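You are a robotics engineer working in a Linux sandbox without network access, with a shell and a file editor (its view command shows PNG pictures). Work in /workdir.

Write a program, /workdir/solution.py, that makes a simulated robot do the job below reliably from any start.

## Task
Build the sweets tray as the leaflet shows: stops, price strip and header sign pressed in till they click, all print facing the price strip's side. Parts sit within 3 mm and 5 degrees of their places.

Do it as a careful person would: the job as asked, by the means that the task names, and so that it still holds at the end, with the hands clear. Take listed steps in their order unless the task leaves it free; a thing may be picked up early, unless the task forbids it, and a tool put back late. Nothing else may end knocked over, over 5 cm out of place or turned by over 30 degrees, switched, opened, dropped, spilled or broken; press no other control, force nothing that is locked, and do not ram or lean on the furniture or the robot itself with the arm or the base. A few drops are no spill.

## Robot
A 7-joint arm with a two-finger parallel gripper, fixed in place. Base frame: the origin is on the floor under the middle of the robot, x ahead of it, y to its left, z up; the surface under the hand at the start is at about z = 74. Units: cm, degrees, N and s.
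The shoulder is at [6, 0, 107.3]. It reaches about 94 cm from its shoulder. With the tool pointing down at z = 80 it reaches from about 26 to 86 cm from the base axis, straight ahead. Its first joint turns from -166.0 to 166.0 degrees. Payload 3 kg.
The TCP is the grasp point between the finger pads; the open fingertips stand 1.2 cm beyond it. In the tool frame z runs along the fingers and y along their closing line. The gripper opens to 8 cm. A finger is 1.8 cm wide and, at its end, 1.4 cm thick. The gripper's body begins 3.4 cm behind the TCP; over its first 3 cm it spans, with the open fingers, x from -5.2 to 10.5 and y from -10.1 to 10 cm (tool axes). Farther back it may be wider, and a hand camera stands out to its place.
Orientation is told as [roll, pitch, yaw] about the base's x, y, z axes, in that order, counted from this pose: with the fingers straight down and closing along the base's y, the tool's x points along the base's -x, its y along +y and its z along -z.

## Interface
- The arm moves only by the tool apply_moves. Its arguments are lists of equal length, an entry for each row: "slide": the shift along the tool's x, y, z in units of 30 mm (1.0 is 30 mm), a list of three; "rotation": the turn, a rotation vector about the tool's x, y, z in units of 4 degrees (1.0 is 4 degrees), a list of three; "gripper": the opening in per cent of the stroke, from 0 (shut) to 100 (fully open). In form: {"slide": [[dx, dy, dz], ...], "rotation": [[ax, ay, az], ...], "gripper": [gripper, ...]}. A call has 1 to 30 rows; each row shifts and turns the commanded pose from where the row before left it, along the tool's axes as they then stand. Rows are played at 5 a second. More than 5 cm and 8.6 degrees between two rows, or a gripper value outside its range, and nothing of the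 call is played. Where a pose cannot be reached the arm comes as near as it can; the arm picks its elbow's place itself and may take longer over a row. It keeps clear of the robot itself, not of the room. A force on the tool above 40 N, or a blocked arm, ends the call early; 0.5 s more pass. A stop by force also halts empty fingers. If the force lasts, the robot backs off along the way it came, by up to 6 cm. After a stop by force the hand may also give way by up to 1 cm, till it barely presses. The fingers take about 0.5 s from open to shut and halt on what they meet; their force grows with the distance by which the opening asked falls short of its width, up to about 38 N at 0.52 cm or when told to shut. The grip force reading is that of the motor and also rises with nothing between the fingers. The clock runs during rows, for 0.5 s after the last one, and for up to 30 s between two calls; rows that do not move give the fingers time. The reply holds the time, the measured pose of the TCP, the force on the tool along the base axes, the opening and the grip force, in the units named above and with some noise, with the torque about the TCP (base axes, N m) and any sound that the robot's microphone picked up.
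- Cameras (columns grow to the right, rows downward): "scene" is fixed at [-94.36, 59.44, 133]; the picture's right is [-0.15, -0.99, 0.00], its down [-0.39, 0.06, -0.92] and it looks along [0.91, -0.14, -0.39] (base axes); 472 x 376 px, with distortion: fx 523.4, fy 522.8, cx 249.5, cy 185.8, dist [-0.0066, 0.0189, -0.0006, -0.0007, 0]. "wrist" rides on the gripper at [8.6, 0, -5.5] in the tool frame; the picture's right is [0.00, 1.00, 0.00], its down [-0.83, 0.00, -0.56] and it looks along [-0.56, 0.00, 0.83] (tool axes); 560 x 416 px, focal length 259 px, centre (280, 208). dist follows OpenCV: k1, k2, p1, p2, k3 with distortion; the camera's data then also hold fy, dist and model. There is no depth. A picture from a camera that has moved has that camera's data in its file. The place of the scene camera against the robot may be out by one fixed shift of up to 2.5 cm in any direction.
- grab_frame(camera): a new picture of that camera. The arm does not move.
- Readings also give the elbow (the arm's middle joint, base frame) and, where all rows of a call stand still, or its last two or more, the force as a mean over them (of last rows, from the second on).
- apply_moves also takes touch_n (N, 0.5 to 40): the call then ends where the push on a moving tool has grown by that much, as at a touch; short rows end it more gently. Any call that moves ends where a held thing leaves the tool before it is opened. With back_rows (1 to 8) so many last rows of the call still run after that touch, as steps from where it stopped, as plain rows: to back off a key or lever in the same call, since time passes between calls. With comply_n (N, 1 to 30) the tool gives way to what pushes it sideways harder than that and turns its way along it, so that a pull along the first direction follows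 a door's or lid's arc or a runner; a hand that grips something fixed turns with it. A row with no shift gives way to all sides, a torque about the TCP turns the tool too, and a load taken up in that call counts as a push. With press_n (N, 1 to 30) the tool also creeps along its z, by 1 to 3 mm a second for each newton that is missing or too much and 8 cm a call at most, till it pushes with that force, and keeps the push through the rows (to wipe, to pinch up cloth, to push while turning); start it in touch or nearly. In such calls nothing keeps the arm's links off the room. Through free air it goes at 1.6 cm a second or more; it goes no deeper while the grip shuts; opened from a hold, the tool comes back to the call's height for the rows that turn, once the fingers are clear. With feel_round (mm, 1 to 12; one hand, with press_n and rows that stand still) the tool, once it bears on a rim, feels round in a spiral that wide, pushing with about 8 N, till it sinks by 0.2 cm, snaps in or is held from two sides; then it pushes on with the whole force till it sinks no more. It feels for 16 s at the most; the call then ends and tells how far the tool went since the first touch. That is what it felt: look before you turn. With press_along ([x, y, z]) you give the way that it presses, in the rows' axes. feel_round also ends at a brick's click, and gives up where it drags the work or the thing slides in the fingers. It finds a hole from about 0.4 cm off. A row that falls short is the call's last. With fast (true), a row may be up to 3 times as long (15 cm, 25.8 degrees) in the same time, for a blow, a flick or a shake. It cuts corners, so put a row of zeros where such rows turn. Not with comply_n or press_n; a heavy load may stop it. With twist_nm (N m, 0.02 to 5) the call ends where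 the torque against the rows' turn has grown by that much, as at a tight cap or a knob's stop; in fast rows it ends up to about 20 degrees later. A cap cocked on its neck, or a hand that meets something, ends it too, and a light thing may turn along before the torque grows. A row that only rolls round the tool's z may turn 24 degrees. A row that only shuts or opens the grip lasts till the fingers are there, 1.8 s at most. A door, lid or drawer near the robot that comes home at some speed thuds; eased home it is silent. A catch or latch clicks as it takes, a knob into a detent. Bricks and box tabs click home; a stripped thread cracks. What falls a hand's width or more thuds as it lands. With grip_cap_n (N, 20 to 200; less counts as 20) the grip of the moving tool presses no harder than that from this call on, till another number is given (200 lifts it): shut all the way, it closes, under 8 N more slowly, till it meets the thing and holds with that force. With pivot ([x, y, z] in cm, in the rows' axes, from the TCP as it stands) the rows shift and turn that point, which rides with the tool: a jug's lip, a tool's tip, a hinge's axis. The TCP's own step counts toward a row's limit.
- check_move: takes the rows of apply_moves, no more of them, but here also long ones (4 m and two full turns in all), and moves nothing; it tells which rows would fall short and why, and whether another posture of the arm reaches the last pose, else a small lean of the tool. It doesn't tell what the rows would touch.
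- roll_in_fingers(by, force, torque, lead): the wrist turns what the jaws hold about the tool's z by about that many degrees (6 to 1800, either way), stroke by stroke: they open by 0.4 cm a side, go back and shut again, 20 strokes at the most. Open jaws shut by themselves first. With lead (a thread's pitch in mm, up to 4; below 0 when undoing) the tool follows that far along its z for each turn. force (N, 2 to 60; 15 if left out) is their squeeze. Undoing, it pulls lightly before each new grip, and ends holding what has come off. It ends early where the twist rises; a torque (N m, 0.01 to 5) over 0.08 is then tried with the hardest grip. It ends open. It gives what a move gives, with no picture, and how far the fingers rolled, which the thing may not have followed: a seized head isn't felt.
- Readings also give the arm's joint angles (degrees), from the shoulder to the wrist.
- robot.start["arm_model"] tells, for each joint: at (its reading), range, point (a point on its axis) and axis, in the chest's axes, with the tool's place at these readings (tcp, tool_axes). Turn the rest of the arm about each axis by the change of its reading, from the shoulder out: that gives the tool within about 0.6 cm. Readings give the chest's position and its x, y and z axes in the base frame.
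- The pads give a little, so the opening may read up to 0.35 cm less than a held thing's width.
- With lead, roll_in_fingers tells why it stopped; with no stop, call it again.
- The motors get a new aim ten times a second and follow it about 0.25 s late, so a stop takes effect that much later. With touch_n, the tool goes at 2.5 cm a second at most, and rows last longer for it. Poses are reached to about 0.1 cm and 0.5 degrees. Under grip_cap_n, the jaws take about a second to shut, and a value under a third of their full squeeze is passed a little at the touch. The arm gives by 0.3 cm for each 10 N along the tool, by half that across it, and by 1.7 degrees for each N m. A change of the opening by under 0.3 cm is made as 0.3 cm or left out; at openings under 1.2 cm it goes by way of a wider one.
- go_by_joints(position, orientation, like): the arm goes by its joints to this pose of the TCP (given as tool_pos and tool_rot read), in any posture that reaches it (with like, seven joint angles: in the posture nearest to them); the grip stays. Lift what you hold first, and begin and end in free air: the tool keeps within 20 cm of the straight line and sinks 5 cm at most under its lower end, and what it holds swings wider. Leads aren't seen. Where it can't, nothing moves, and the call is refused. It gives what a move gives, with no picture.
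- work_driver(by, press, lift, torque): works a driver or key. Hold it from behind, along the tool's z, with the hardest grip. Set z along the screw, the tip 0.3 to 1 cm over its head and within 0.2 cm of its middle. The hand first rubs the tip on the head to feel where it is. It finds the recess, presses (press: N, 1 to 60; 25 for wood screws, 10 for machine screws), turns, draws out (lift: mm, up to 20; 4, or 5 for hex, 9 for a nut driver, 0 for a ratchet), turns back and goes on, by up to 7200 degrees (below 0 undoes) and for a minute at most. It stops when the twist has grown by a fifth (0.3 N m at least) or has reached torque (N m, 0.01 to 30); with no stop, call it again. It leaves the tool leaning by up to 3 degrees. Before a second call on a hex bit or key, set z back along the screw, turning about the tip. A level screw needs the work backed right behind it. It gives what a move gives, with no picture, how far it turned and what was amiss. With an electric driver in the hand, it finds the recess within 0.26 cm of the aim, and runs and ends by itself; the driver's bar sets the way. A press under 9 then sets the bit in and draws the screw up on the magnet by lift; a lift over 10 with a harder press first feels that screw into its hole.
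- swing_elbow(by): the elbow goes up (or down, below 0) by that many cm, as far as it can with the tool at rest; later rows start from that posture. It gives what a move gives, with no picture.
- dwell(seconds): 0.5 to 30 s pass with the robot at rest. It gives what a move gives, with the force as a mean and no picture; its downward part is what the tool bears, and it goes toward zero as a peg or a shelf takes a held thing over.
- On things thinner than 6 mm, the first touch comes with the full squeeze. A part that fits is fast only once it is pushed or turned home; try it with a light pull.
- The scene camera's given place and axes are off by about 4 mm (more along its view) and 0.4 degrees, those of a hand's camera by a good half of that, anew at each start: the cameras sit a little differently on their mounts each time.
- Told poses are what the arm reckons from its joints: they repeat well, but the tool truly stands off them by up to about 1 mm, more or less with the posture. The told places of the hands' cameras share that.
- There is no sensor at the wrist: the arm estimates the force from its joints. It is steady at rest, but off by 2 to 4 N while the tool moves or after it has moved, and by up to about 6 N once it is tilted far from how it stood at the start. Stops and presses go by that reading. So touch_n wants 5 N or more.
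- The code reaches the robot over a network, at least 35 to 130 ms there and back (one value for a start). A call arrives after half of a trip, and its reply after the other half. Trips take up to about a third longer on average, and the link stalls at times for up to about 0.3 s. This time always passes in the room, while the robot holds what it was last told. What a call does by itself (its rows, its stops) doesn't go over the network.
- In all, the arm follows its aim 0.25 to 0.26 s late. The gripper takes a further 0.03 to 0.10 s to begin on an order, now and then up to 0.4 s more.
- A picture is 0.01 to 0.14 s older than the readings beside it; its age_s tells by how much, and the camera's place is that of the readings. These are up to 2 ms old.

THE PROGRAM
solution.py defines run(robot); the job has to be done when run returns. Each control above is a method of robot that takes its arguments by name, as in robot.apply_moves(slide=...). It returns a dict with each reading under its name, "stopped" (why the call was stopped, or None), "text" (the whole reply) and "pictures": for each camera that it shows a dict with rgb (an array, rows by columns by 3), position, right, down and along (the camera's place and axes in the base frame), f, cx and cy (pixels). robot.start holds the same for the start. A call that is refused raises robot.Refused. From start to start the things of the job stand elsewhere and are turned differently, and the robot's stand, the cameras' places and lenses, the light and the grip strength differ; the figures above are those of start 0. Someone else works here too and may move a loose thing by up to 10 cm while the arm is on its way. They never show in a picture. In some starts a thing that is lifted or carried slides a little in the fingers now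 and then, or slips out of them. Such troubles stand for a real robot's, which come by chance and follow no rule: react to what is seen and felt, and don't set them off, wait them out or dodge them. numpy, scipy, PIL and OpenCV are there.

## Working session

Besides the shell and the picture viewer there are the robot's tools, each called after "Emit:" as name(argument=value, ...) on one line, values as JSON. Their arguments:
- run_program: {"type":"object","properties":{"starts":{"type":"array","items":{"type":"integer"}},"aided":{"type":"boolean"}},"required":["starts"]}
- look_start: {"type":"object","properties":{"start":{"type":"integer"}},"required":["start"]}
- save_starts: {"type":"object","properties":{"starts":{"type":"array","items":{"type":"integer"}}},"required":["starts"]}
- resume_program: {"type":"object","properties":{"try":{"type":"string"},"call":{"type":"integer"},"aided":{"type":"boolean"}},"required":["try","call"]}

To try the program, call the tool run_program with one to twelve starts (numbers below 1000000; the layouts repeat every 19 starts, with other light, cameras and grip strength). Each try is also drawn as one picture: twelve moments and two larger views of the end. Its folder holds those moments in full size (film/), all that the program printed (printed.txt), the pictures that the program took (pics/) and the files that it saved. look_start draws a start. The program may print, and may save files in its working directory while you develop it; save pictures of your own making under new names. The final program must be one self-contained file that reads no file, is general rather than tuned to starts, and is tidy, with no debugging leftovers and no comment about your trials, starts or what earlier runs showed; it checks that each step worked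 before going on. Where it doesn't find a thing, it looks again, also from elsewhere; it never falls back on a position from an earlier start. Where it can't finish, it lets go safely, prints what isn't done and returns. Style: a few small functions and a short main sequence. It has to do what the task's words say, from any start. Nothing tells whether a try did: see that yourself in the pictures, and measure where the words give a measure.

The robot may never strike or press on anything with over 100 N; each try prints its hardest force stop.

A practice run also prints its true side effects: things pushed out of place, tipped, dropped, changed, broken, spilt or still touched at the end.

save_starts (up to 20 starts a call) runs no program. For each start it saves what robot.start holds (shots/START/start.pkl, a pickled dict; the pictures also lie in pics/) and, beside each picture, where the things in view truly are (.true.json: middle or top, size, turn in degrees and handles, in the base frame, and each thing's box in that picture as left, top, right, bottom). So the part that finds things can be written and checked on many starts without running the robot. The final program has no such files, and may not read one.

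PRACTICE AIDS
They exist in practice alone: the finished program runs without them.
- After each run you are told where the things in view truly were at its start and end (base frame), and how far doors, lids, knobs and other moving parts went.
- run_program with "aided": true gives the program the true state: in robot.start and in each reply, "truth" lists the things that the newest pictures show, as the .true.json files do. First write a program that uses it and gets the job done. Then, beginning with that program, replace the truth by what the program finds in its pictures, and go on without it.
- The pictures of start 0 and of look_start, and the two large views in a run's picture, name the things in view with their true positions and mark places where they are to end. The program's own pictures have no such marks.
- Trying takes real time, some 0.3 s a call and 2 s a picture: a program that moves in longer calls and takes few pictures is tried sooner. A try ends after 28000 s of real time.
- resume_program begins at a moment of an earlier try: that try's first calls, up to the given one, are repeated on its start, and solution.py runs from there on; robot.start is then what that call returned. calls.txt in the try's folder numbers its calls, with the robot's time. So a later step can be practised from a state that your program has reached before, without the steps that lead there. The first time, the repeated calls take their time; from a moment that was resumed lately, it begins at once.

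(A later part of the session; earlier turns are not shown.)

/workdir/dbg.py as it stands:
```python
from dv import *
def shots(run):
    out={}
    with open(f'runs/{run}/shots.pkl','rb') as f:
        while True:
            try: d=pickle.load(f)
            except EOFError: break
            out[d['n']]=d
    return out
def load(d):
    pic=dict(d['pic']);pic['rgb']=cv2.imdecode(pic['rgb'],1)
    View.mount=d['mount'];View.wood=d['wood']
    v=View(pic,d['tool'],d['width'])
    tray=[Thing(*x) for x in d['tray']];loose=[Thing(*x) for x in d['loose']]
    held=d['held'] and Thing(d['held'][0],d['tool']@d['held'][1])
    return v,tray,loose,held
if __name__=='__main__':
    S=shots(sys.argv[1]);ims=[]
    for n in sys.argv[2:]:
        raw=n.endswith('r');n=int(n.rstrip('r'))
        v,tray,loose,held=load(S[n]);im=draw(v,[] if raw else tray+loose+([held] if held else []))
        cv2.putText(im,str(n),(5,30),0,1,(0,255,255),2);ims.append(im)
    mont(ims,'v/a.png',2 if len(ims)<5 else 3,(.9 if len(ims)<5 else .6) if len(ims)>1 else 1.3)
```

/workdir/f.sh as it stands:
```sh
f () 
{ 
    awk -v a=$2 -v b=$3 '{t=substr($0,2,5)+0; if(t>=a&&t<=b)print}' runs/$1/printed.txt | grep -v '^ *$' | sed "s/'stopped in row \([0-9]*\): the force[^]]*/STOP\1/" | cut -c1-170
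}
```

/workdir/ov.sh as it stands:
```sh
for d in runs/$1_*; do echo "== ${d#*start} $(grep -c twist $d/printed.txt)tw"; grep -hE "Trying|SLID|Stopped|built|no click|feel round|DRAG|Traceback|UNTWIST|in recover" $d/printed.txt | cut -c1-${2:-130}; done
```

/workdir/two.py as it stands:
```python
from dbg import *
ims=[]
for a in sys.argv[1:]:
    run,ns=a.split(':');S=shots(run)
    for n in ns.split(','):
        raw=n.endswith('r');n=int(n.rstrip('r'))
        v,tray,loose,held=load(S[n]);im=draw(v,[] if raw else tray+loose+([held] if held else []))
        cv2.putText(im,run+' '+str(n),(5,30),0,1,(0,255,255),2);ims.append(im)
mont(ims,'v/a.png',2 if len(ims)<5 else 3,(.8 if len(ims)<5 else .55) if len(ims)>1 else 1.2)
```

Emit:
run_program(starts=[1912,1901,1911,1913,1914,1915,1916,1917,1918,1900,1931,1934], aided=true)

```text
start 1912: the program ran to its end; ended at 1712 s after 858 calls; force stops 0; side effects: none; picture: runs/023_start1912/film.png
truly, at the start (base frame, cm): display tray base middle [71.8, -10.0, 75.5], turned -90.0 degrees; narrow notched rail middle [56.8, -10.0, 74.8], turned -90.0 degrees; wide notched rail middle [50.7, -9.5, 74.8], turned -94.0 degrees; lane divider middle [56.9, 23.2, 77.1], turned -4.0 degrees; lane divider middle [76.3, 10.9, 77.1], turned -94.0 degrees; lane divider middle [48.6, 13.8, 77.1], turned -174.0 degrees; lane divider middle [75.7, 30.7, 77.1], turned 122.0 degrees; spring pusher middle [64.0, -36.6, 76.9], turned -90.0 degrees; price tag middle [75.4, -30.6, 75.8], turned -106.0 degrees; spring pusher middle [67.2, -51.2, 76.9], turned 94.0 degrees; price tag middle [64.8, -28.2, 75.8], turned -18.0 degrees; spring pusher middle [53.1, -50.0, 76.9], turned -144.0 degrees; price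 tag middle [50.6, -27.2, 75.8], turned 98.0 degrees; front stop middle [68.4, 41.1, 74.5], turned -101.0 degrees; front stop middle [79.6, 18.7, 74.5], turned -77.0 degrees; front stop middle [65.9, 19.9, 74.5], turned 103.0 degrees
truly, at the end (base frame, cm): display tray base middle [71.8, -10.0, 75.5], turned -90.0 degrees; narrow notched rail middle [77.7, -10.0, 76.6], turned -90.0 degrees; wide notched rail middle [65.7, -10.1, 76.6], turned -90.0 degrees; lane divider middle [72.3, -6.5, 78.9], turned -90.0 degrees; lane divider middle [72.2, -20.6, 78.9], turned 90.0 degrees; lane divider middle [72.2, -13.5, 78.9], turned -90.0 degrees; lane divider middle [72.2, 0.5, 78.9], turned -90.0 degrees; spring pusher middle [72.2, -17.0, 78.7], turned -90.0 degrees; price tag middle [62.2, -3.0, 78.4], turned -90.0 degrees; spring pusher middle [72.2, -10.0, 78.7], turned -90.0 degrees; price tag middle [62.2, -10.1, 78.4], turned -90.0 degrees; spring pusher middle [72.2, -3.0, 78.7], turned -90.0 degrees; price tag middle [62.2, -17.0, 78.4], turned -90.0 degrees; front stop middle [64.7, -3.1, 78.6], turned 90.0 degrees; front stop middle [64.7, -10.1, 78.6], turned -90.0 degrees; front stop middle [64.7, -17.1, 78.6], turned -90.0 degrees

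start 1901: the program ran to its end; ended at 1248 s after 684 calls; force stops 0; side effects: none; picture: runs/023_start1901/film.png
truly, at the start (base frame, cm): display tray base middle [47.2, 47.2, 75.5], turned -45.0 degrees; narrow notched rail middle [36.6, 36.6, 74.8], turned -45.0 degrees; wide notched rail middle [40.5, 24.1, 74.8], turned -47.0 degrees; lane divider middle [40.7, 71.3, 77.1], turned 34.0 degrees; lane divider middle [6.0, 55.8, 77.1], turned 46.0 degrees; lane divider middle [25.9, 73.2, 77.1], turned -50.0 degrees; lane divider middle [7.9, 77.7, 77.1], turned -16.0 degrees; spring pusher middle [56.2, 27.6, 76.9], turned -56.0 degrees; price tag middle [58.8, 6.6, 75.8], turned -150.0 degrees; spring pusher middle [62.8, 19.3, 76.9], turned 103.0 degrees; price tag middle [67.3, 42.7, 75.8], turned -13.0 degrees; spring pusher middle [78.4, 7.1, 76.9], turned 40.0 degrees; price tag middle [78.1, 22.8, 75.8], turned -40.0 degrees; front stop middle [24.0, 55.1, 74.5], turned 70.0 degrees; front stop middle [32.0, 84.1, 74.5], turned 165.0 degrees; front stop middle [35.4, 66.9, 74.5], turned -52.0 degrees
truly, at the end (base frame, cm): display tray base middle [47.2, 47.2, 75.5], turned -45.0 degrees; narrow notched rail middle [51.4, 51.5, 76.6], turned -45.0 degrees; wide notched rail middle [42.9, 42.9, 76.6], turned -45.0 degrees; lane divider middle [45.0, 50.1, 78.9], turned 135.0 degrees; lane divider middle [50.0, 45.2, 78.9], turned 135.0 degrees; lane divider middle [40.1, 55.1, 78.9], turned 135.0 degrees; lane divider middle [54.9, 40.2, 78.9], turned -45.0 degrees; spring pusher middle [42.5, 52.5, 78.7], turned -45.0 degrees; price tag middle [35.5, 45.4, 78.4], turned -45.0 degrees; spring pusher middle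 [47.5, 47.6, 78.7], turned -45.0 degrees; price tag middle [40.5, 40.5, 78.4], turned -45.0 degrees; spring pusher middle [52.4, 42.7, 78.7], turned -45.0 degrees; price tag middle [45.3, 35.5, 78.4], turned -45.0 degrees; front stop middle [37.2, 47.2, 78.6], turned -45.0 degrees; front stop middle [47.2, 37.3, 78.6], turned 135.0 degrees; front stop middle [42.2, 42.2, 78.6], turned -45.0 degrees

start 1911: the program ran to its end; ended at 1320 s after 710 calls; force stops 0; side effects: none; picture: runs/023_start1911/film.png
truly, at the start (base frame, cm): display tray base middle [54.3, 47.3, 75.5], turned -45.0 degrees; narrow notched rail middle [43.7, 36.6, 74.8], turned -45.0 degrees; wide notched rail middle [44.3, 28.8, 74.8], turned -47.0 degrees; lane divider middle [32.0, 57.1, 77.1], turned -51.0 degrees; lane divider middle [19.5, 60.4, 77.1], turned -14.0 degrees; lane divider middle [30.3, 69.5, 77.1], turned -37.0 degrees; lane divider middle [30.4, 79.3, 77.1], turned 152.0 degrees; spring pusher middle [63.1, 29.5, 76.9], turned -43.0 degrees; price tag middle [64.6, 11.6, 75.8], turned -42.0 degrees; spring pusher middle [74.2, 26.9, 76.9], turned 144.0 degrees; price tag middle [91.6, 23.8, 75.8], turned -103.0 degrees; spring pusher middle [74.5, 16.5, 76.9], turned -48.0 degrees; price tag middle [82.6, 8.7, 75.8], turned 48.0 degrees; front stop middle [46.4, 69.5, 74.5], turned 154.0 degrees; front stop middle [40.9, 75.3, 74.5], turned 95.0 degrees; front stop middle [32.4, 48.5, 74.5], turned -153.0 degrees
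truly, at the end (base frame, cm): display tray base middle [54.3, 47.3, 75.5], turned -45.0 degrees; narrow notched rail middle [58.5, 51.4, 76.6], turned -45.0 degrees; wide notched rail middle [50.0, 42.9, 76.6], turned -45.0 degrees; lane divider middle [57.1, 45.1, 78.9], turned 135.0 degrees; lane divider middle [47.2, 55.0, 78.9], turned 135.0 degrees; lane divider middle [52.1, 50.0, 78.9], turned 135.0 degrees; lane divider middle [62.1, 40.2, 78.9], turned -45.0 degrees; spring pusher middle [49.6, 52.5, 78.7], turned -45.0 degrees; price tag middle [42.6, 45.4, 78.4], turned -45.0 degrees; spring pusher middle [59.6, 42.6, 78.7], turned -45.0 degrees; price tag middle [47.6, 40.5, 78.4], turned -45.0 degrees; spring pusher middle [54.6, 47.6, 78.7], turned -45.0 degrees; price tag middle [52.5, 35.5, 78.4], turned -45.0 degrees; front stop middle [44.4, 47.1, 78.6], turned 135.0 degrees; front stop middle [54.3, 37.3, 78.6], turned -45.0 degrees; front stop middle [49.3, 42.2, 78.6], turned -45.0 degrees

start 1913: the program ran to its end; ended at 1216 s after 622 calls; force stops 0; side effects: none; picture: runs/023_start1913/film.png
truly, at the start (base frame, cm): display tray base middle [54.3, 40.2, 75.5], turned -45.0 degrees; narrow notched rail middle [40.5, 54.6, 74.8], turned -142.0 degrees; wide notched rail middle [45.7, 22.7, 74.8], turned -31.0 degrees; lane divider middle [24.9, 48.6, 77.1], turned 128.0 degrees; lane divider middle [35.4, 58.9, 77.1], turned -50.0 degrees; lane divider middle [30.4, 65.7, 77.1], turned -11.0 degrees; lane divider middle [25.5, 77.0, 77.1], turned 145.0 degrees; spring pusher middle [88.6, 30.5, 76.9], turned 124.0 degrees; price tag middle [57.1, 7.1, 75.8], turned -67.0 degrees; spring pusher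 middle [74.7, 6.3, 76.9], turned 155.0 degrees; price tag middle [83.4, 13.3, 75.8], turned -178.0 degrees; spring pusher middle [66.9, 19.9, 76.9], turned -130.0 degrees; price tag middle [65.4, 10.4, 75.8], turned 168.0 degrees; front stop middle [19.6, 60.8, 74.5], turned 61.0 degrees; front stop middle [43.2, 68.1, 74.5], turned -90.0 degrees; price strip middle [15.9, 43.9, 74.9], turned -46.0 degrees
truly, at the end (base frame, cm): display tray base middle [54.3, 40.2, 75.5], turned -45.0 degrees; narrow notched rail middle [58.5, 44.3, 76.6], turned -45.0 degrees; wide notched rail middle [50.0, 35.9, 76.6], turned -45.0 degrees; lane divider middle [62.1, 33.0, 78.9], turned 135.0 degrees; lane divider middle [47.2, 47.8, 78.9], turned 135.0 degrees; lane divider middle [57.2, 38.0, 78.9], turned -45.0 degrees; lane divider middle [52.2, 42.9, 78.9], turned -45.0 degrees; spring pusher middle [59.6, 35.5, 78.7], turned -45.0 degrees; price tag middle [42.6, 38.3, 78.4], turned -45.0 degrees; spring pusher middle [49.7, 45.4, 78.7], turned -45.0 degrees; price tag middle [47.6, 33.4, 78.4], turned -45.0 degrees; spring pusher middle [54.7, 40.4, 78.7], turned -45.0 degrees; price tag middle [52.5, 28.4, 78.4], turned -45.0 degrees; front stop middle [54.3, 30.2, 78.6], turned -45.0 degrees; front stop middle [49.3, 35.1, 78.6], turned 135.0 degrees; front stop middle [44.4, 40.1, 78.6], turned -45.0 degrees

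start 1914: the program ran to its end; ended at 1433 s after 749 calls; force stops 0; side effects: none; picture: runs/023_start1914/film.png
truly, at the start (base frame, cm): display tray base middle [47.2, 40.2, 75.5], turned -45.0 degrees; narrow notched rail middle [36.8, 29.5, 74.8], turned -44.0 degrees; wide notched rail middle [32.7, 24.5, 74.8], turned -41.0 degrees; lane divider middle [30.9, 52.7, 77.1], turned 129.0 degrees; lane divider middle [38.1, 63.1, 77.1], turned 42.0 degrees; lane divider middle [26.6, 60.2, 77.1], turned 122.0 degrees; lane divider middle [9.3, 71.9, 77.1], turned -10.0 degrees; spring pusher middle [49.1, 13.6, 76.9], turned -28.0 degrees; price tag middle [62.5, 28.5, 75.8], turned 18.0 degrees; spring pusher middle [62.6, 14.5, 76.9], turned 139.0 degrees; price tag middle [59.9, 2.1, 75.8], turned -17.0 degrees; spring pusher middle [75.5, 5.1, 76.9], turned 27.0 degrees; price tag middle [62.3, -4.8, 75.8], turned -149.0 degrees; front stop middle [28.1, 83.0, 74.5], turned 69.0 degrees; front stop middle [21.8, 68.0, 74.5], turned -10.0 degrees; front stop middle [19.0, 47.0, 74.5], turned 154.0 degrees
truly, at the end (base frame, cm): display tray base middle [47.2, 40.2, 75.5], turned -45.0 degrees; narrow notched rail middle [51.4, 44.4, 76.6], turned -45.0 degrees; wide notched rail middle [42.9, 35.9, 76.6], turned -45.0 degrees; lane divider middle [55.0, 33.0, 78.9], turned -45.0 degrees; lane divider middle [40.1, 47.9, 78.9], turned -45.0 degrees; lane divider middle [45.0, 43.0, 78.9], turned -45.0 degrees; lane divider middle [50.0, 38.1, 78.9], turned 135.0 degrees; spring pusher middle [52.5, 35.6, 78.7], turned -45.0 degrees; price tag middle [35.5, 38.3, 78.4], turned -45.0 degrees; spring pusher middle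 [42.6, 45.4, 78.7], turned -45.0 degrees; price tag middle [40.5, 33.4, 78.4], turned -45.0 degrees; spring pusher middle [47.6, 40.6, 78.7], turned -45.0 degrees; price tag middle [45.4, 28.4, 78.4], turned -45.0 degrees; front stop middle [47.1, 30.2, 78.6], turned 135.0 degrees; front stop middle [42.2, 35.2, 78.6], turned -45.0 degrees; front stop middle [37.3, 40.1, 78.6], turned -45.0 degrees

start 1915: the program ran to its end; ended at 1012 s after 519 calls; force stops 0; side effects: none; picture: runs/023_start1915/film.png
truly, at the start (base frame, cm): display tray base middle [70.2, -12.9, 75.5], turned 180.0 degrees; narrow notched rail middle [52.7, -4.3, 74.8], turned -90.0 degrees; wide notched rail middle [45.1, -8.2, 74.8], turned -85.0 degrees; lane divider middle [75.8, 9.4, 77.1], turned -12.0 degrees; lane divider middle [57.4, 18.5, 77.1], turned 20.0 degrees; lane divider middle [87.3, 29.9, 77.1], turned 170.0 degrees; lane divider middle [76.7, 25.1, 77.1], turned 126.0 degrees; spring pusher middle [61.4, -29.1, 76.9], turned 96.0 degrees; price tag middle [56.0, -51.6, 75.8], turned 114.0 degrees; spring pusher middle [59.5, -36.9, 76.9], turned 82.0 degrees; price tag middle [45.7, -29.3, 75.8], turned -105.0 degrees; spring pusher middle [68.6, -47.8, 76.9], turned 93.0 degrees; price tag middle [55.1, -45.1, 75.8], turned 115.0 degrees; front stop middle [68.0, 16.3, 74.5], turned 176.0 degrees; front stop middle [63.7, 30.1, 74.5], turned -132.0 degrees; front stop middle [66.1, 4.7, 74.5], turned 157.0 degrees
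truly, at the end (base frame, cm): display tray base middle [70.2, -12.9, 75.5], turned 180.0 degrees; narrow notched rail middle [70.2, -18.8, 76.6], turned 0.0 degrees; wide notched rail middle [70.3, -6.7, 76.6], turned -180.0 degrees; lane divider middle [80.7, -13.4, 78.9], turned 180.0 degrees; lane divider middle [66.7, -13.3, 78.9], turned 0.0 degrees; lane divider middle [59.7, -13.3, 78.9], turned -180.0 degrees; lane divider middle [73.7, -13.3, 78.9], turned 180.0 degrees; spring pusher middle [70.2, -13.3, 78.7], turned -180.0 degrees; price tag middle [77.3, -3.4, 78.4], turned -180.0 degrees; spring pusher middle [63.2, -13.3, 78.7], turned 180.0 degrees; price tag middle [70.3, -3.3, 78.4], turned 180.0 degrees; spring pusher middle [77.2, -13.4, 78.7], turned 180.0 degrees; price tag middle [63.3, -3.3, 78.4], turned -180.0 degrees; front stop middle [63.3, -5.8, 78.6], turned 0.0 degrees; front stop middle [77.3, -5.7, 78.6], turned 0.0 degrees; front stop middle [70.3, -5.7, 78.6], turned 0.0 degrees

start 1916: the program ran to its end; ended at 1025 s after 560 calls; force stops 0; side effects: none; picture: runs/023_start1916/film.png
truly, at the start (base frame, cm): display tray base middle [54.3, 33.1, 75.5], turned -45.0 degrees; narrow notched rail middle [43.1, 23.6, 74.8], turned -45.0 degrees; wide notched rail middle [39.0, 17.6, 74.8], turned -49.0 degrees; lane divider middle [43.2, 53.6, 77.1], turned 27.0 degrees; lane divider middle [59.8, 49.5, 77.1], turned -140.0 degrees; lane divider middle [28.5, 51.1, 77.1], turned -17.0 degrees; lane divider middle [31.8, 75.8, 77.1], turned 143.0 degrees; spring pusher middle [63.1, 14.1, 76.9], turned -24.0 degrees; price tag middle [65.1, 6.5, 75.8], turned 33.0 degrees; spring pusher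 middle [86.7, 6.9, 76.9], turned 31.0 degrees; price tag middle [62.5, -3.8, 75.8], turned 177.0 degrees; spring pusher middle [77.7, -1.3, 76.9], turned -42.0 degrees; price tag middle [77.2, 12.2, 75.8], turned -131.0 degrees; front stop middle [15.0, 59.5, 74.5], turned 41.0 degrees; front stop middle [32.5, 38.3, 74.5], turned 173.0 degrees; front stop middle [42.6, 72.7, 74.5], turned 160.0 degrees
truly, at the end (base frame, cm): display tray base middle [54.3, 33.1, 75.5], turned -45.0 degrees; narrow notched rail middle [58.4, 37.3, 76.6], turned -45.0 degrees; wide notched rail middle [50.0, 28.8, 76.6], turned -45.0 degrees; lane divider middle [47.1, 40.8, 78.9], turned -45.0 degrees; lane divider middle [62.0, 26.0, 78.9], turned 135.0 degrees; lane divider middle [52.1, 35.9, 78.9], turned -45.0 degrees; lane divider middle [57.0, 31.0, 78.9], turned 135.0 degrees; spring pusher middle [54.6, 33.4, 78.7], turned -45.0 degrees; price tag middle [42.6, 31.3, 78.4], turned -45.0 degrees; spring pusher middle [59.5, 28.5, 78.7], turned -45.0 degrees; price tag middle [47.5, 26.4, 78.4], turned -45.0 degrees; spring pusher middle [49.6, 38.3, 78.7], turned -45.0 degrees; price tag middle [52.5, 21.4, 78.4], turned -45.0 degrees; front stop middle [44.3, 33.1, 78.6], turned 135.0 degrees; front stop middle [49.3, 28.1, 78.6], turned 135.0 degrees; front stop middle [54.2, 23.2, 78.6], turned -45.0 degrees

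start 1917: the program ran to its end; ended at 1067 s after 572 calls; force stops 0; side effects: none; picture: runs/023_start1917/film.png
truly, at the start (base frame, cm): display tray base middle [50.8, 43.7, 75.5], turned -45.0 degrees; narrow notched rail middle [40.2, 33.1, 74.8], turned -45.0 degrees; wide notched rail middle [43.4, 21.6, 74.8], turned -39.0 degrees; lane divider middle [37.9, 75.7, 77.1], turned 47.0 degrees; lane divider middle [25.8, 56.5, 77.1], turned -44.0 degrees; lane divider middle [25.3, 62.7, 77.1], turned -44.0 degrees; lane divider middle [26.5, 71.7, 77.1], turned -54.0 degrees; spring pusher middle [63.6, 25.9, 76.9], turned -48.0 degrees; price tag middle [77.3, 0.6, 75.8], turned -156.0 degrees; spring pusher middle [65.1, 18.4, 76.9], turned -45.0 degrees; price tag middle [69.1, 5.0, 75.8], turned -56.0 degrees; spring pusher middle [81.5, 13.5, 76.9], turned -120.0 degrees; price tag middle [56.0, 10.0, 75.8], turned -95.0 degrees; front stop middle [10.7, 50.7, 74.5], turned 102.0 degrees; front stop middle [15.2, 63.8, 74.5], turned 137.0 degrees; front stop middle [17.7, 79.6, 74.5], turned -58.0 degrees
truly, at the end (base frame, cm): display tray base middle [50.8, 43.7, 75.5], turned -45.0 degrees; narrow notched rail middle [55.0, 47.9, 76.6], turned -45.0 degrees; wide notched rail middle [46.5, 39.3, 76.6], turned -45.0 degrees; lane divider middle [58.5, 36.5, 78.9], turned 135.0 degrees; lane divider middle [48.6, 46.5, 78.9], turned -45.0 degrees; lane divider middle [53.5, 41.5, 78.9], turned -45.0 degrees; lane divider middle [43.7, 51.4, 78.9], turned -45.0 degrees; spring pusher middle [51.1, 44.0, 78.7], turned -45.0 degrees; price tag middle [39.1, 41.9, 78.4], turned -46.0 degrees; spring pusher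 middle [56.0, 39.0, 78.7], turned -45.0 degrees; price tag middle [44.0, 37.0, 78.4], turned -45.0 degrees; spring pusher middle [46.1, 48.9, 78.7], turned -45.0 degrees; price tag middle [48.9, 32.0, 78.4], turned -45.0 degrees; front stop middle [50.7, 33.7, 78.6], turned -45.0 degrees; front stop middle [45.8, 38.6, 78.6], turned -45.0 degrees; front stop middle [40.8, 43.6, 78.6], turned -45.0 degrees

start 1918: the program ran to its end; ended at 1132 s after 596 calls; force stops 0; side effects: none; picture: runs/023_start1918/film.png
truly, at the start (base frame, cm): display tray base middle [40.1, 40.2, 75.5], turned -45.0 degrees; narrow notched rail middle [33.0, 25.4, 74.8], turned -41.0 degrees; wide notched rail middle [25.0, 23.6, 74.8], turned -45.0 degrees; lane divider middle [34.0, 61.9, 77.1], turned -43.0 degrees; lane divider middle [28.8, 74.2, 77.1], turned 48.0 degrees; lane divider middle [14.0, 60.7, 77.1], turned -41.0 degrees; lane divider middle [4.4, 69.2, 77.1], turned -112.0 degrees; spring pusher middle [52.6, 15.1, 76.9], turned 160.0 degrees; price tag middle [71.5, 21.3, 75.8], turned 162.0 degrees; spring pusher middle [70.3, 35.6, 76.9], turned -155.0 degrees; price tag middle [43.6, 10.8, 75.8], turned 122.0 degrees; spring pusher middle [63.5, 3.0, 76.9], turned 12.0 degrees; price tag middle [39.2, 7.4, 75.8], turned 125.0 degrees; front stop middle [15.3, 71.2, 74.5], turned 99.0 degrees; front stop middle [26.6, 67.6, 74.5], turned -143.0 degrees; front stop middle [9.6, 39.7, 74.5], turned -4.0 degrees
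truly, at the end (base frame, cm): display tray base middle [40.2, 40.2, 75.5], turned -45.0 degrees; narrow notched rail middle [44.3, 44.4, 76.6], turned 135.0 degrees; wide notched rail middle [35.9, 35.9, 76.6], turned -45.0 degrees; lane divider middle [48.0, 33.1, 78.9], turned -45.0 degrees; lane divider middle [37.9, 43.0, 78.9], turned -45.0 degrees; lane divider middle [33.0, 47.9, 78.9], turned -45.0 degrees; lane divider middle [42.9, 38.1, 78.9], turned -45.0 degrees; spring pusher middle [45.4, 35.6, 78.7], turned -45.0 degrees; price tag middle [28.5, 38.3, 78.4], turned -45.0 degrees; spring pusher middle [40.5, 40.6, 78.7], turned -45.0 degrees; price tag middle [33.3, 33.4, 78.4], turned -45.0 degrees; spring pusher middle [35.5, 45.4, 78.7], turned -45.0 degrees; price tag middle [38.3, 28.5, 78.4], turned -45.0 degrees; front stop middle [30.2, 40.1, 78.6], turned -45.0 degrees; front stop middle [35.2, 35.2, 78.6], turned -45.0 degrees; front stop middle [40.1, 30.2, 78.6], turned 135.0 degrees

start 1900: the program ran to its end; ended at 1001 s after 533 calls; force stops 0; side effects: none; picture: runs/023_start1900/film.png
truly, at the start (base frame, cm): display tray base middle [41.5, 49.9, 75.5], turned 135.0 degrees; narrow notched rail middle [28.2, 37.3, 74.8], turned -41.0 degrees; wide notched rail middle [22.8, 33.6, 74.8], turned 131.0 degrees; lane divider middle [26.6, 60.2, 77.1], turned -39.0 degrees; lane divider middle [29.1, 71.4, 77.1], turned -38.0 degrees; lane divider middle [14.0, 62.2, 77.1], turned 126.0 degrees; lane divider middle [21.8, 75.4, 77.1], turned 111.0 degrees; spring pusher middle [46.7, 18.9, 76.9], turned -137.0 degrees; price tag middle [60.3, 12.3, 75.8], turned -18.0 degrees; spring pusher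 middle [55.8, 25.8, 76.9], turned 138.0 degrees; price tag middle [38.1, 16.4, 75.8], turned 70.0 degrees; spring pusher middle [70.1, 24.6, 76.9], turned -54.0 degrees; price tag middle [35.2, 22.0, 75.8], turned -164.0 degrees; front stop middle [11.3, 78.8, 74.5], turned -134.0 degrees; front stop middle [14.9, 51.0, 74.5], turned -176.0 degrees; front stop middle [8.4, 66.1, 74.5], turned 57.0 degrees
truly, at the end (base frame, cm): display tray base middle [41.5, 49.9, 75.5], turned 135.0 degrees; narrow notched rail middle [37.3, 45.8, 76.6], turned 135.0 degrees; wide notched rail middle [45.9, 54.3, 76.6], turned 135.0 degrees; lane divider middle [33.8, 57.1, 78.9], turned 135.0 degrees; lane divider middle [38.8, 52.2, 78.9], turned 135.0 degrees; lane divider middle [43.7, 47.2, 78.9], turned 135.0 degrees; lane divider middle [48.7, 42.2, 78.9], turned 135.0 degrees; spring pusher middle [36.3, 54.6, 78.7], turned 135.0 degrees; price tag middle [53.2, 51.7, 78.4], turned 135.0 degrees; spring pusher middle [41.3, 49.7, 78.7], turned 135.0 degrees; price tag middle [48.3, 56.7, 78.4], turned 135.0 degrees; spring pusher middle [46.2, 44.7, 78.7], turned 135.0 degrees; price tag middle [43.3, 61.6, 78.4], turned 135.0 degrees; front stop middle [41.7, 59.9, 78.6], turned -45.0 degrees; front stop middle [46.6, 55.0, 78.6], turned 135.0 degrees; front stop middle [51.5, 50.0, 78.6], turned -45.0 degrees

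start 1931: the program ran to its end; ended at 1121 s after 576 calls; force stops 1, the hardest at 40 N; side effects: none; picture: runs/023_start1931/film.png
truly, at the start (base frame, cm): display tray base middle [71.8, -10.0, 75.5], turned -90.0 degrees; narrow notched rail middle [56.8, -10.0, 74.8], turned -90.0 degrees; wide notched rail middle [50.7, -9.5, 74.8], turned -94.0 degrees; lane divider middle [56.9, 23.2, 77.1], turned -4.0 degrees; lane divider middle [76.3, 10.8, 77.1], turned -94.0 degrees; lane divider middle [48.6, 13.8, 77.1], turned -174.0 degrees; lane divider middle [75.7, 30.7, 77.1], turned 122.0 degrees; spring pusher middle [64.0, -36.6, 76.9], turned -90.0 degrees; price tag middle [75.4, -30.6, 75.8], turned -106.0 degrees; spring pusher middle [67.2, -51.2, 76.9], turned 94.0 degrees; price tag middle [64.8, -28.2, 75.8], turned -18.0 degrees; spring pusher middle [53.1, -50.0, 76.9], turned -144.0 degrees; price tag middle [50.6, -27.2, 75.8], turned 98.0 degrees; front stop middle [68.4, 41.1, 74.5], turned -101.0 degrees; front stop middle [79.6, 18.7, 74.5], turned -77.0 degrees; front stop middle [65.9, 19.9, 74.5], turned 103.0 degrees
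truly, at the end (base frame, cm): display tray base middle [71.8, -10.0, 75.5], turned -90.0 degrees; narrow notched rail middle [77.8, -10.0, 76.6], turned -90.0 degrees; wide notched rail middle [65.7, -10.0, 76.6], turned -90.0 degrees; lane divider middle [72.3, 0.5, 78.9], turned 90.0 degrees; lane divider middle [72.3, -13.5, 78.9], turned -90.0 degrees; lane divider middle [72.3, -20.4, 78.9], turned -90.0 degrees; lane divider middle [72.3, -6.4, 78.9], turned 90.0 degrees; spring pusher middle [72.3, -16.9, 78.7], turned -90.0 degrees; price tag middle [62.2, -3.0, 78.4], turned -90.0 degrees; spring pusher middle [72.3, -9.9, 78.7], turned -90.0 degrees; price tag middle [62.2, -10.0, 78.4], turned -90.0 degrees; spring pusher middle [72.3, -2.9, 78.7], turned -90.0 degrees; price tag middle [62.2, -17.0, 78.4], turned -90.0 degrees; front stop middle [64.7, -3.0, 78.6], turned -90.0 degrees; front stop middle [64.7, -10.0, 78.6], turned -90.0 degrees; front stop middle [64.7, -17.0, 78.6], turned -90.0 degrees

start 1934: the program ran to its end; ended at 814 s after 512 calls; force stops 0; side effects: none; picture: runs/023_start1934/film.png
truly, at the start (base frame, cm): display tray base middle [70.2, -12.9, 75.5], turned 180.0 degrees; narrow notched rail middle [52.7, -4.3, 74.8], turned -90.0 degrees; wide notched rail middle [45.1, -8.2, 74.8], turned -85.0 degrees; lane divider middle [75.8, 9.4, 77.1], turned -12.0 degrees; lane divider middle [57.4, 18.5, 77.1], turned 20.0 degrees; lane divider middle [87.3, 29.9, 77.1], turned 170.0 degrees; lane divider middle [76.7, 25.1, 77.1], turned 126.0 degrees; spring pusher middle [61.4, -29.1, 76.9], turned 96.0 degrees; price tag middle [56.0, -51.6, 75.8], turned 114.0 degrees; spring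 pusher middle [59.5, -36.9, 76.9], turned 82.0 degrees; price tag middle [45.7, -29.3, 75.8], turned -105.0 degrees; spring pusher middle [68.6, -47.8, 76.9], turned 93.0 degrees; price tag middle [55.1, -45.1, 75.8], turned 115.0 degrees; front stop middle [68.0, 16.3, 74.5], turned 176.0 degrees; front stop middle [63.7, 30.1, 74.5], turned -132.0 degrees; front stop middle [66.1, 4.7, 74.5], turned 157.0 degrees
truly, at the end (base frame, cm): display tray base middle [70.2, -12.9, 75.5], turned 180.0 degrees; narrow notched rail middle [52.7, -4.3, 74.8], turned -90.0 degrees; wide notched rail middle [45.1, -8.2, 74.8], turned -85.0 degrees; lane divider middle [75.8, 9.4, 77.1], turned -12.0 degrees; lane divider middle [57.4, 18.5, 77.1], turned 20.0 degrees; lane divider middle [87.3, 29.9, 77.1], turned 170.0 degrees; lane divider middle [76.7, 25.1, 77.1], turned 126.0 degrees; spring pusher middle [61.4, -29.1, 76.9], turned 96.0 degrees; price tag middle [56.0, -51.6, 75.8], turned 114.0 degrees; spring pusher middle [59.5, -36.9, 76.9], turned 82.0 degrees; price tag middle [45.7, -29.3, 75.8], turned -105.0 degrees; spring pusher middle [68.6, -47.8, 76.9], turned 93.0 degrees; price tag middle [55.1, -45.1, 75.8], turned 115.0 degrees; front stop middle [68.0, 16.3, 74.5], turned 176.0 degrees; front stop middle [63.7, 30.1, 74.5], turned -132.0 degrees; front stop middle [66.1, 4.7, 74.5], turned 157.0 degrees
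```

```bash
cd /workdir && sh ov.sh 023 | uniq -c | cut -c5-; grep -v "travel\|twist" runs/023_start1934/printed.txt | head -50 | cut -c1-170
```

```text
  1 == 1900 6tw
  1 Trying again: the stop is not where it was.
  1 [  898 p116]   in hand [-0.06 -0.    0.04 -0.13  0.4   0.08] [0.86 0.93 0.81 0.52] ('SLID', array([0.94, 0.95, 0.8 , 0.65])) w 4.5
  1 The tray is built.
  1 == 1901 3tw
  1 Trying again: the arm was stopped on its way (stopped in row 30: the held thing left the tool; the commanded pose is now the measu
  1 Trying again: the arm was stopped on its way (stopped in row 17: the held thing left the tool; the commanded pose is now the measu
  1 The tray is built.
  1 == 1911 5tw
  1 Trying again: the arm was stopped on its way (stopped in row 13: the held thing left the tool; the commanded pose is now the measu
  1 [  459 p64] TROUBLE in recover   set_down(bench, poses[costs.argmin()])
  1 Trying again: the arm was stopped on its way (stopped in row 6: the held thing left the tool; the commanded pose is now the measur
  1 Trying again: the arm was stopped on its way (stopped in row 8: the held thing left the tool; the commanded pose is now the measur
  1 The tray is built.
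  1 == 1912 12tw
  1 Trying again: the arm was stopped on its way (stopped in row 4: the held thing left the tool; the commanded pose is now the measur
  1 [  469 p66] DRAG divider [ 76.1   6.9  74.6 -89.3   1.    0.   -0.2] [ 4.98 71.34 75.89 -0.    0.   90.62] [4.33 2.5  0.  ]
  1 Trying again: the divider is not where it was.
  4 Trying again: no free way for the hand.
  1 Trying again: the arm was stopped on its way (stopped in row 4: the held thing left the tool; the commanded pose is now the measur
  1 Trying again: the arm was stopped on its way (stopped in row 24: the held thing left the tool; the commanded pose is now the measu
  1 [ 1124 p136]   in hand [ 0.01  0.08  0.11 -0.12  4.91 -0.01] [0.86 0.9  0.76 0.52] ('SLID', array([1.01, 0.9 , 0.93, 0.82])) w 4.8
  1 [ 1379 p164]   in hand [ 0.06  0.02  0.35  0.04 -0.36 -0.04] [0.62 0.79 0.33 0.36] ('SLID', array([0.89, 0.84, 0.68, 0.63])) w 4.5
  1 Trying again: the arm was stopped on its way (stopped in row 23: the held thing left the tool; the commanded pose is now the measu
  1 The tray is built.
  1 == 1913 8tw
  1 Trying again: the pusher is not where it was.
  1 Trying again: the stop is not where it was.
  1 Trying again: the strip is not where it was.
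  1 The tray is built.
  1 == 1914 14tw
  1 [  634 p83] DRAG stop [28.  83.1 74.5 69.1 -0.   1.  -0.1] [ 74.73  86.84  76.33  32.     0.25 -89.56] [ 2.5  -4.33  0.  ]
  1 [  677 p88] DRAG stop [  30.5   79.1   74.5 -111.1    0.    -1.    -0.1] [72.4  83.84 76.12 16.    0.11 90.39] [-2.5  -4.33  0.  ]
  1 Trying again: the header slipped out.
  8 Trying again: no way to bring the header to its seat.
  1 [ 1433 p191] Traceback (most recent call last):
  1 Stopped: no way to bring the header to its seat. Not set in: ['header']. Not clicked: [].
  1 == 1915 4tw
  1 Trying again: the wide rail is not where it was.
  1 The tray is built.
  1 == 1916 10tw
  1 [  251 p39]   in hand [-0.01  0.    0.08 -0.07  0.25 -0.24] [0.98 0.81 0.54 0.69] ('SLID', array([1.02, 0.81, 0.64, 0.77])) w 3.95
  1 Trying again: the yellow tag is not where it was.
  1 [  870 p116]   in hand [-0.08  0.02  0.1  -0.05 -0.2  -0.01] [0.99 0.9  0.81 0.65] ('SLID', array([1.03, 0.95, 0.73, 0.75])) w 4.5
  1 The tray is built.
  1 == 1917 4tw
  1 Trying again: the pusher is not where it was.
  1 The tray is built.
  1 == 1918 18tw
  1 [  608 p77]   in hand [-0.15  0.04 -0.03 -0.07  0.4   0.05] [0.97 0.98 0.87 0.62] ('SLID', array([1.07, 0.96, 0.85, 0.76])) w 4.88
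  1 [ 1066 p125] UNTWIST [7.0, 1.7, 20.3, 115.4, -0.6, 62.7, 86.6] []
  1 The tray is built.
  1 == 1931 4tw
  1 [  274 p39]   in hand [-0.01 -0.05  0.39  0.35  0.15 -0.04] [0.42 0.73 0.31 0.2 ] ('SLID', array([1.14, 0.94, 0.91, 0.84])) w 0.53
  1 The tray is built.
  1 == 1934 27tw
  2 Trying again: the arm did not get to its pose.
  1 [  304 p52] UNTWIST [1.3, 1.8, -15.2, 115.2, 0.2, 62.9, 80.2] []
  1 Trying again: the arm did not get to its pose.
  1 [  381 p64] UNTWIST [-5.4, 2.0, -8.3, 114.6, 0.1, 63.8, 80.1] []
  1 Trying again: the arm did not get to its pose.
  1 [  456 p76] UNTWIST [-8.8, 1.6, -5.0, 115.2, 0.1, 62.9, 80.0] []
  1 Trying again: the arm did not get to its pose.
  1 [  530 p88] UNTWIST [-5.3, 1.8, -8.5, 114.9, 0.3, 63.4, 79.8] []
  1 Trying again: the arm did not get to its pose.
  1 [  608 p100] UNTWIST [-10.8, 2.1, -3.1, 114.7, 0.1, 63.8, 80.1] []
  1 Trying again: the arm did not get to its pose.
  1 [  682 p112] UNTWIST [-2.5, 2.0, -11.4, 114.7, 0.4, 63.7, 79.6] []
  1 Trying again: the arm did not get to its pose.
  1 [  757 p124] UNTWIST [-1.4, 2.0, -12.5, 114.7, 0.6, 63.8, 79.8] []
  1 Trying again: the arm did not get to its pose.
  1 [  814 p136] Traceback (most recent call last):
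  1 Stopped: the arm did not get to its pose. Not set in: ['wide rail', 'narrow rail', 'pusher', 'pusher', 'pusher', 'divider', 'divid
[   52 p12]   detect base 7 [2.53 0.97 0.58]
[   52 p12]   found base [ 70.3 -12.5  75.7 180.   -0.    0.    1. ] None err [0.1 0.4 0.2] tilt 0/0
[   52 p12]   detect leaflet 8 [2.13 0.83 0.57]
[   52 p12]   found leaflet [ 96.4   0.4  88.2 -87.6   0.   -0.    1. ] None 
[   52 p12]   detect header 4 [2.47 0.79 0.68]
[   52 p12]   found header [ 81.1 -37.8  79.2 -57.   -0.    0.    1. ] None 
[   52 p12]   detect strip 7 [2.4  0.88 0.52]
[   52 p12]   found strip [ 44.7  21.7  74.9 -98.5   0.    0.    1. ] None 
[   52 p12]   detect narrow rail 7 [2.32 0.81 0.51]
[   52 p12]   found narrow rail [52.8 -3.9 74.8 89.5  0.  -0.   1. ] None err [0.1 0.4 0. ] tilt 0/0
[   52 p12]   detect wide rail 6 [2.46 0.87 0.59]
[   52 p12]   found wide rail [ 45.4  -7.7  74.8 -84.5  -0.    0.    1. ] None err [0.3 0.5 0. ] tilt 0/0
[   52 p12]   detect pusher 10 [2.48 0.85 0.64]
[   52 p12]   found pusher [ 59.7 -36.6  76.9  82.5  -0.   -0.    1. ] None err [0.2 0.3 0. ] tilt 0/0
[   52 p12]   detect pusher 7 [2.46 0.81 0.65]
[   52 p12]   found pusher [ 61.6 -28.7  76.9  96.1  -0.   -0.    1. ] None err [0.2 0.4 0. ] tilt 0/0
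[   52 p12]   detect pusher 5 [2.46 0.81 0.65]
[   52 p12]   found pusher [ 68.8 -47.6  76.9  93.3  -0.    0.    1. ] None err [0.2 0.2 0. ] tilt 0/0
[   52 p12]   detect carton 7 [1.69 0.05 0.64]
[   52 p12]   found carton [ 99.5 -60.3  78.9 -98.4   0.    0.    1. ] None 
[   52 p12]   detect stop 23 [2.45 0.87 0.58]
[   52 p12]   found stop [ 68.1  16.8  74.5 176.2   0.    1.   -0.1] None err [0.1 0.5 0. ] tilt 98/97
[   52 p12]   detect stop 16 [2.45 0.85 0.6 ]
[   52 p12]   found stop [  63.6   30.6   74.5 -132.1    0.     1.    -0.1] None err [-0.1  0.5  0. ] tilt 98/97
[   52 p12]   detect stop 8 [2.37 0.85 0.51]
[   52 p12]   found stop [ 66.2   5.1  74.5 156.8  -0.    1.   -0.1] None err [0.1 0.4 0. ] tilt 98/97
[   52 p12]   detect yellow tag 2 [2.46 0.79 0.67]
[   52 p12]   found yellow tag [ 56.3 -51.4  75.8 113.9  -0.    0.    1. ] None err [0.3 0.2 0. ] tilt 0/0
[   52 p12]   detect green tag 2 [2.36 0.67 0.68]
[   52 p12]   found green tag [  45.9  -29.    75.8 -105.1    0.    -0.     1. ] None err [0.2 0.3 0. ] tilt 0/0
[   52 p12]   detect blue tag 2 [2.38 0.72 0.66]
[   52 p12]   found blue tag [ 55.3 -44.8  75.8 114.7   0.    0.    1. ] None err [0.2 0.3 0. ] tilt 0/0
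[   52 p12]   detect divider 4 [2.57 0.9  0.68]
[   52 p12]   found divider [ 76.8  25.7  77.1 -53.4  -0.   -0.    1. ] None err [0.1 0.6 0. ] tilt 0/0
[   52 p12]   detect divider 8 [1.66 0.97 0.26]
[   52 p12]   found divider [ 59.1 -75.4  77.1 -94.2   0.    0.    1. ] None err [-16.7 -84.8   0. ] tilt 0/0
[   52 p12]   detect divider 8 [1.45 0.79 0.22]
[   52 p12]   found divider [ 68.8  55.   77.1 -91.5  -0.    0.    1. ] None err [-7.9 29.9  0. ] tilt 0/0
[   52 p12]   detect divider 8 None
[   94 p16] mount [-0.15 -0.11  0.28] [ 0.12 -0.16 -0.13]
[   94 p16] LOST divider
[   94 p16] LOST divider
[  118 p20]   see wide rail show 0.39 paint 0.96 edges 0.83 moved 0.31 0.2 False err [-0.3  0.2  0. ] tilt 0/0
[  118 p20]   detect divider 22 [1.96 0.84 0.28]
[  118 p20]   found divider [ 80.7 -13.1  78.9 180.   -0.    0.    1. ] ('divider', -10.5, 0.4, 0) err [  4.9 -22.5   1.8] tilt 0/0
[  140 p24]   detect divider 23 [2.02 0.88 0.25]
[  140 p24]   found divider [ 59.6 -13.2  78.7   5.8  -0.2  -0.    1. ] None err [-16.2 -22.6   1.6] tilt 13/0
[  140 p24] LOST divider
[  165 p28]   see pusher show 0.26 paint 0.75 edges 0.83 moved 0.33 0.4 False err [0.1 0.  0. ] tilt 0/0
[  165 p28]   detect divider 8 None
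```

```bash
cd /workdir && export OMP_NUM_THREADS=1 OPENBLAS_NUM_THREADS=1; . ./f.sh; awk '{t=substr($0,2,5)+0} t>=165 && t<=330' runs/023_start1934/printed.txt | cut -c1-230 | head -60; python two.py 023_start1934:4,5,8,9
```

```text
[  165 p28]   see pusher show 0.26 paint 0.75 edges 0.83 moved 0.33 0.4 False err [0.1 0.  0. ] tilt 0/0
[  165 p28]   detect divider 8 None
[  165 p28] travel [-78.  36. 112.  -0.   0.   0.] top 38.0 end 0.0
[  177 p29] travel [-53.  36. 112.  -0.   0.   0.] top 38.0 end 0.0
[  180 p30] travel [-28.  36. 112.  -0.   0.   0.] top 38.0 end 0.0
[  183 p31] travel [ -3.  36. 112.  -0.   0.   0.] top 38.0 end 0.0
[  186 p32] travel [ 22.  36. 112.  -0.   0.   0.] top 38.0 end 0.0
[  188 p33] travel [ 47.  36. 112.  -0.   0.   0.] top 38.0 end 0.0
[  192 p34] travel [ 72.  36. 112.  -0.   0.   0.] top 38.0 end 0.0
[  195 p35] travel [ 97.  36. 112.  -0.   0.   0.] top 38.0 end 0.0
[  198 p36] travel [122.  36. 112.  -0.   0.   0.] top 38.0 end 0.0
[  205 p36]   twist 37.3 [163.8, -46.0, -37.3, 144.5, -26.6, 76.4, 24.5]
[  205 p36] TROUBLE  []
[  205 p36] travel [ 41.  72. 102.  -0.   0. -80.] top 37.5 end 0.0
[  213 p36]   twist 53.1 [49.7, 33.7, -12.0, 78.4, 6.9, 68.7, 76.4]
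[  213 p37] travel [ 41.  72. 102.  -0.   0.   0.] top 28.0 end 0.0
[  217 p38] travel [ 41.  72. 102.  -0.   0.  80.] top 28.0 end 0.0
[  223 p39] travel [ 41.  72. 102.  -0.   0. 170.] top 28.0 end 0.0
[  228 p40]   see narrow rail show 0.33 paint 0.70 edges 0.72 moved 0.33 0.1 False err [ 0.  -0.2  0. ] tilt 0/0
[  228 p40]   see stop show 0.33 paint 0.83 edges 0.82 moved 0.38 0.6 False err [0.  0.1 0. ] tilt 98/97
[  228 p40]   detect divider 23 [2.03 0.91 0.24]
[  228 p40]   found divider [ 59.7 -13.1  78.9 180.   -0.    0.    1. ] ('divider', 10.5, 0.4, 0) err [-16.1 -22.5   1.8] tilt 0/0
[  228 p40] travel [-14.  53. 102.  -0.   0. 170.] top 28.0 end 0.0
[  236 p41] travel [-14.  53. 102.  -0.   0.  80.] top 28.0 end 0.0
[  240 p42] travel [-14.  53. 102.  -0.   0.   0.] top 28.0 end 0.0
[  244 p43] travel [-14.  53. 102.   0.  -0. -80.] top 28.0 end 0.0
[  247 p44]   see base show 0.41 paint 0.93 edges 0.31 moved 0.06 0.0 False err [0.  0.2 0.3] tilt 0/0
[  247 p44]   see strip show 0.44 paint 0.89 edges 0.83 moved 0.36 0.1 False 
[  247 p44]   see narrow rail show 0.60 paint 0.86 edges 0.66 moved 0.34 0.0 False err [-0.1  0.1  0.1] tilt 0/0
[  247 p44]   detect divider 6 None
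[  247 p44] travel [-78.  36. 112.  -0.   0.   0.] top 38.0 end 0.0
[  258 p45] travel [-53.  36. 112.  -0.   0.   0.] top 38.0 end 0.0
[  260 p46] travel [-28.  36. 112.  -0.   0.   0.] top 38.0 end 0.0
[  262 p47] travel [ -3.  36. 112.  -0.   0.   0.] top 38.0 end 0.0
[  265 p48] travel [ 22.  36. 112.  -0.   0.   0.] top 38.0 end 0.0
[  268 p49] travel [ 47.  36. 112.  -0.   0.   0.] top 38.0 end 0.0
[  272 p50] travel [ 72.  36. 112.  -0.   0.   0.] top 38.0 end 0.0
[  275 p51] travel [ 97.  36. 112.  -0.   0.   0.] top 38.1 end 0.0
[  278 p52] travel [122.  36. 112.  -0.   0.   0.] top 38.0 end 0.0
[  285 p52]   twist 33.5 [157.1, -43.2, -33.6, 145.3, -23.4, 74.4, 21.3]
[  285 p52] TROUBLE  []
[  285 p52] travel [-14.  53. 102.   0.  -0. -80.] top 37.1 end 0.0
[  295 p52]   twist 88.0 [65.0, 5.1, -79.6, 125.8, 6.4, 53.9, 75.1]
[  295 p52] travel [-14.  56. 108.   0.  -0. -80.] top 34.0 end 0.0
[  301 p52]   twist 79.3 [62.9, 8.5, -79.3, 115.0, 9.2, 63.7, 73.7]
[  304 p52] UNTWIST [1.3, 1.8, -15.2, 115.2, 0.2, 62.9, 80.2] []
[  304 p52] travel [-14.  53. 102.   0.  -0. -80.] top 33.9 end 0.0
[  308 p53] travel [-14.  53. 102.  -0.   0.   0.] top 28.0 end 0.0
[  311 p54] travel [-14.  53. 102.  -0.   0.  80.] top 28.0 end 0.0
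[  315 p55] travel [-14.  53. 102.  -0.   0. 170.] top 28.0 end 0.0
[  318 p56]   see base show 0.39 paint 0.92 edges 0.29 moved 0.06 0.0 False err [0.  0.2 0.3] tilt 0/0
[  318 p56]   detect divider 9 None
[  318 p56] travel [-78.  36. 112.  -0.   0.   0.] top 38.0 end 0.0
```

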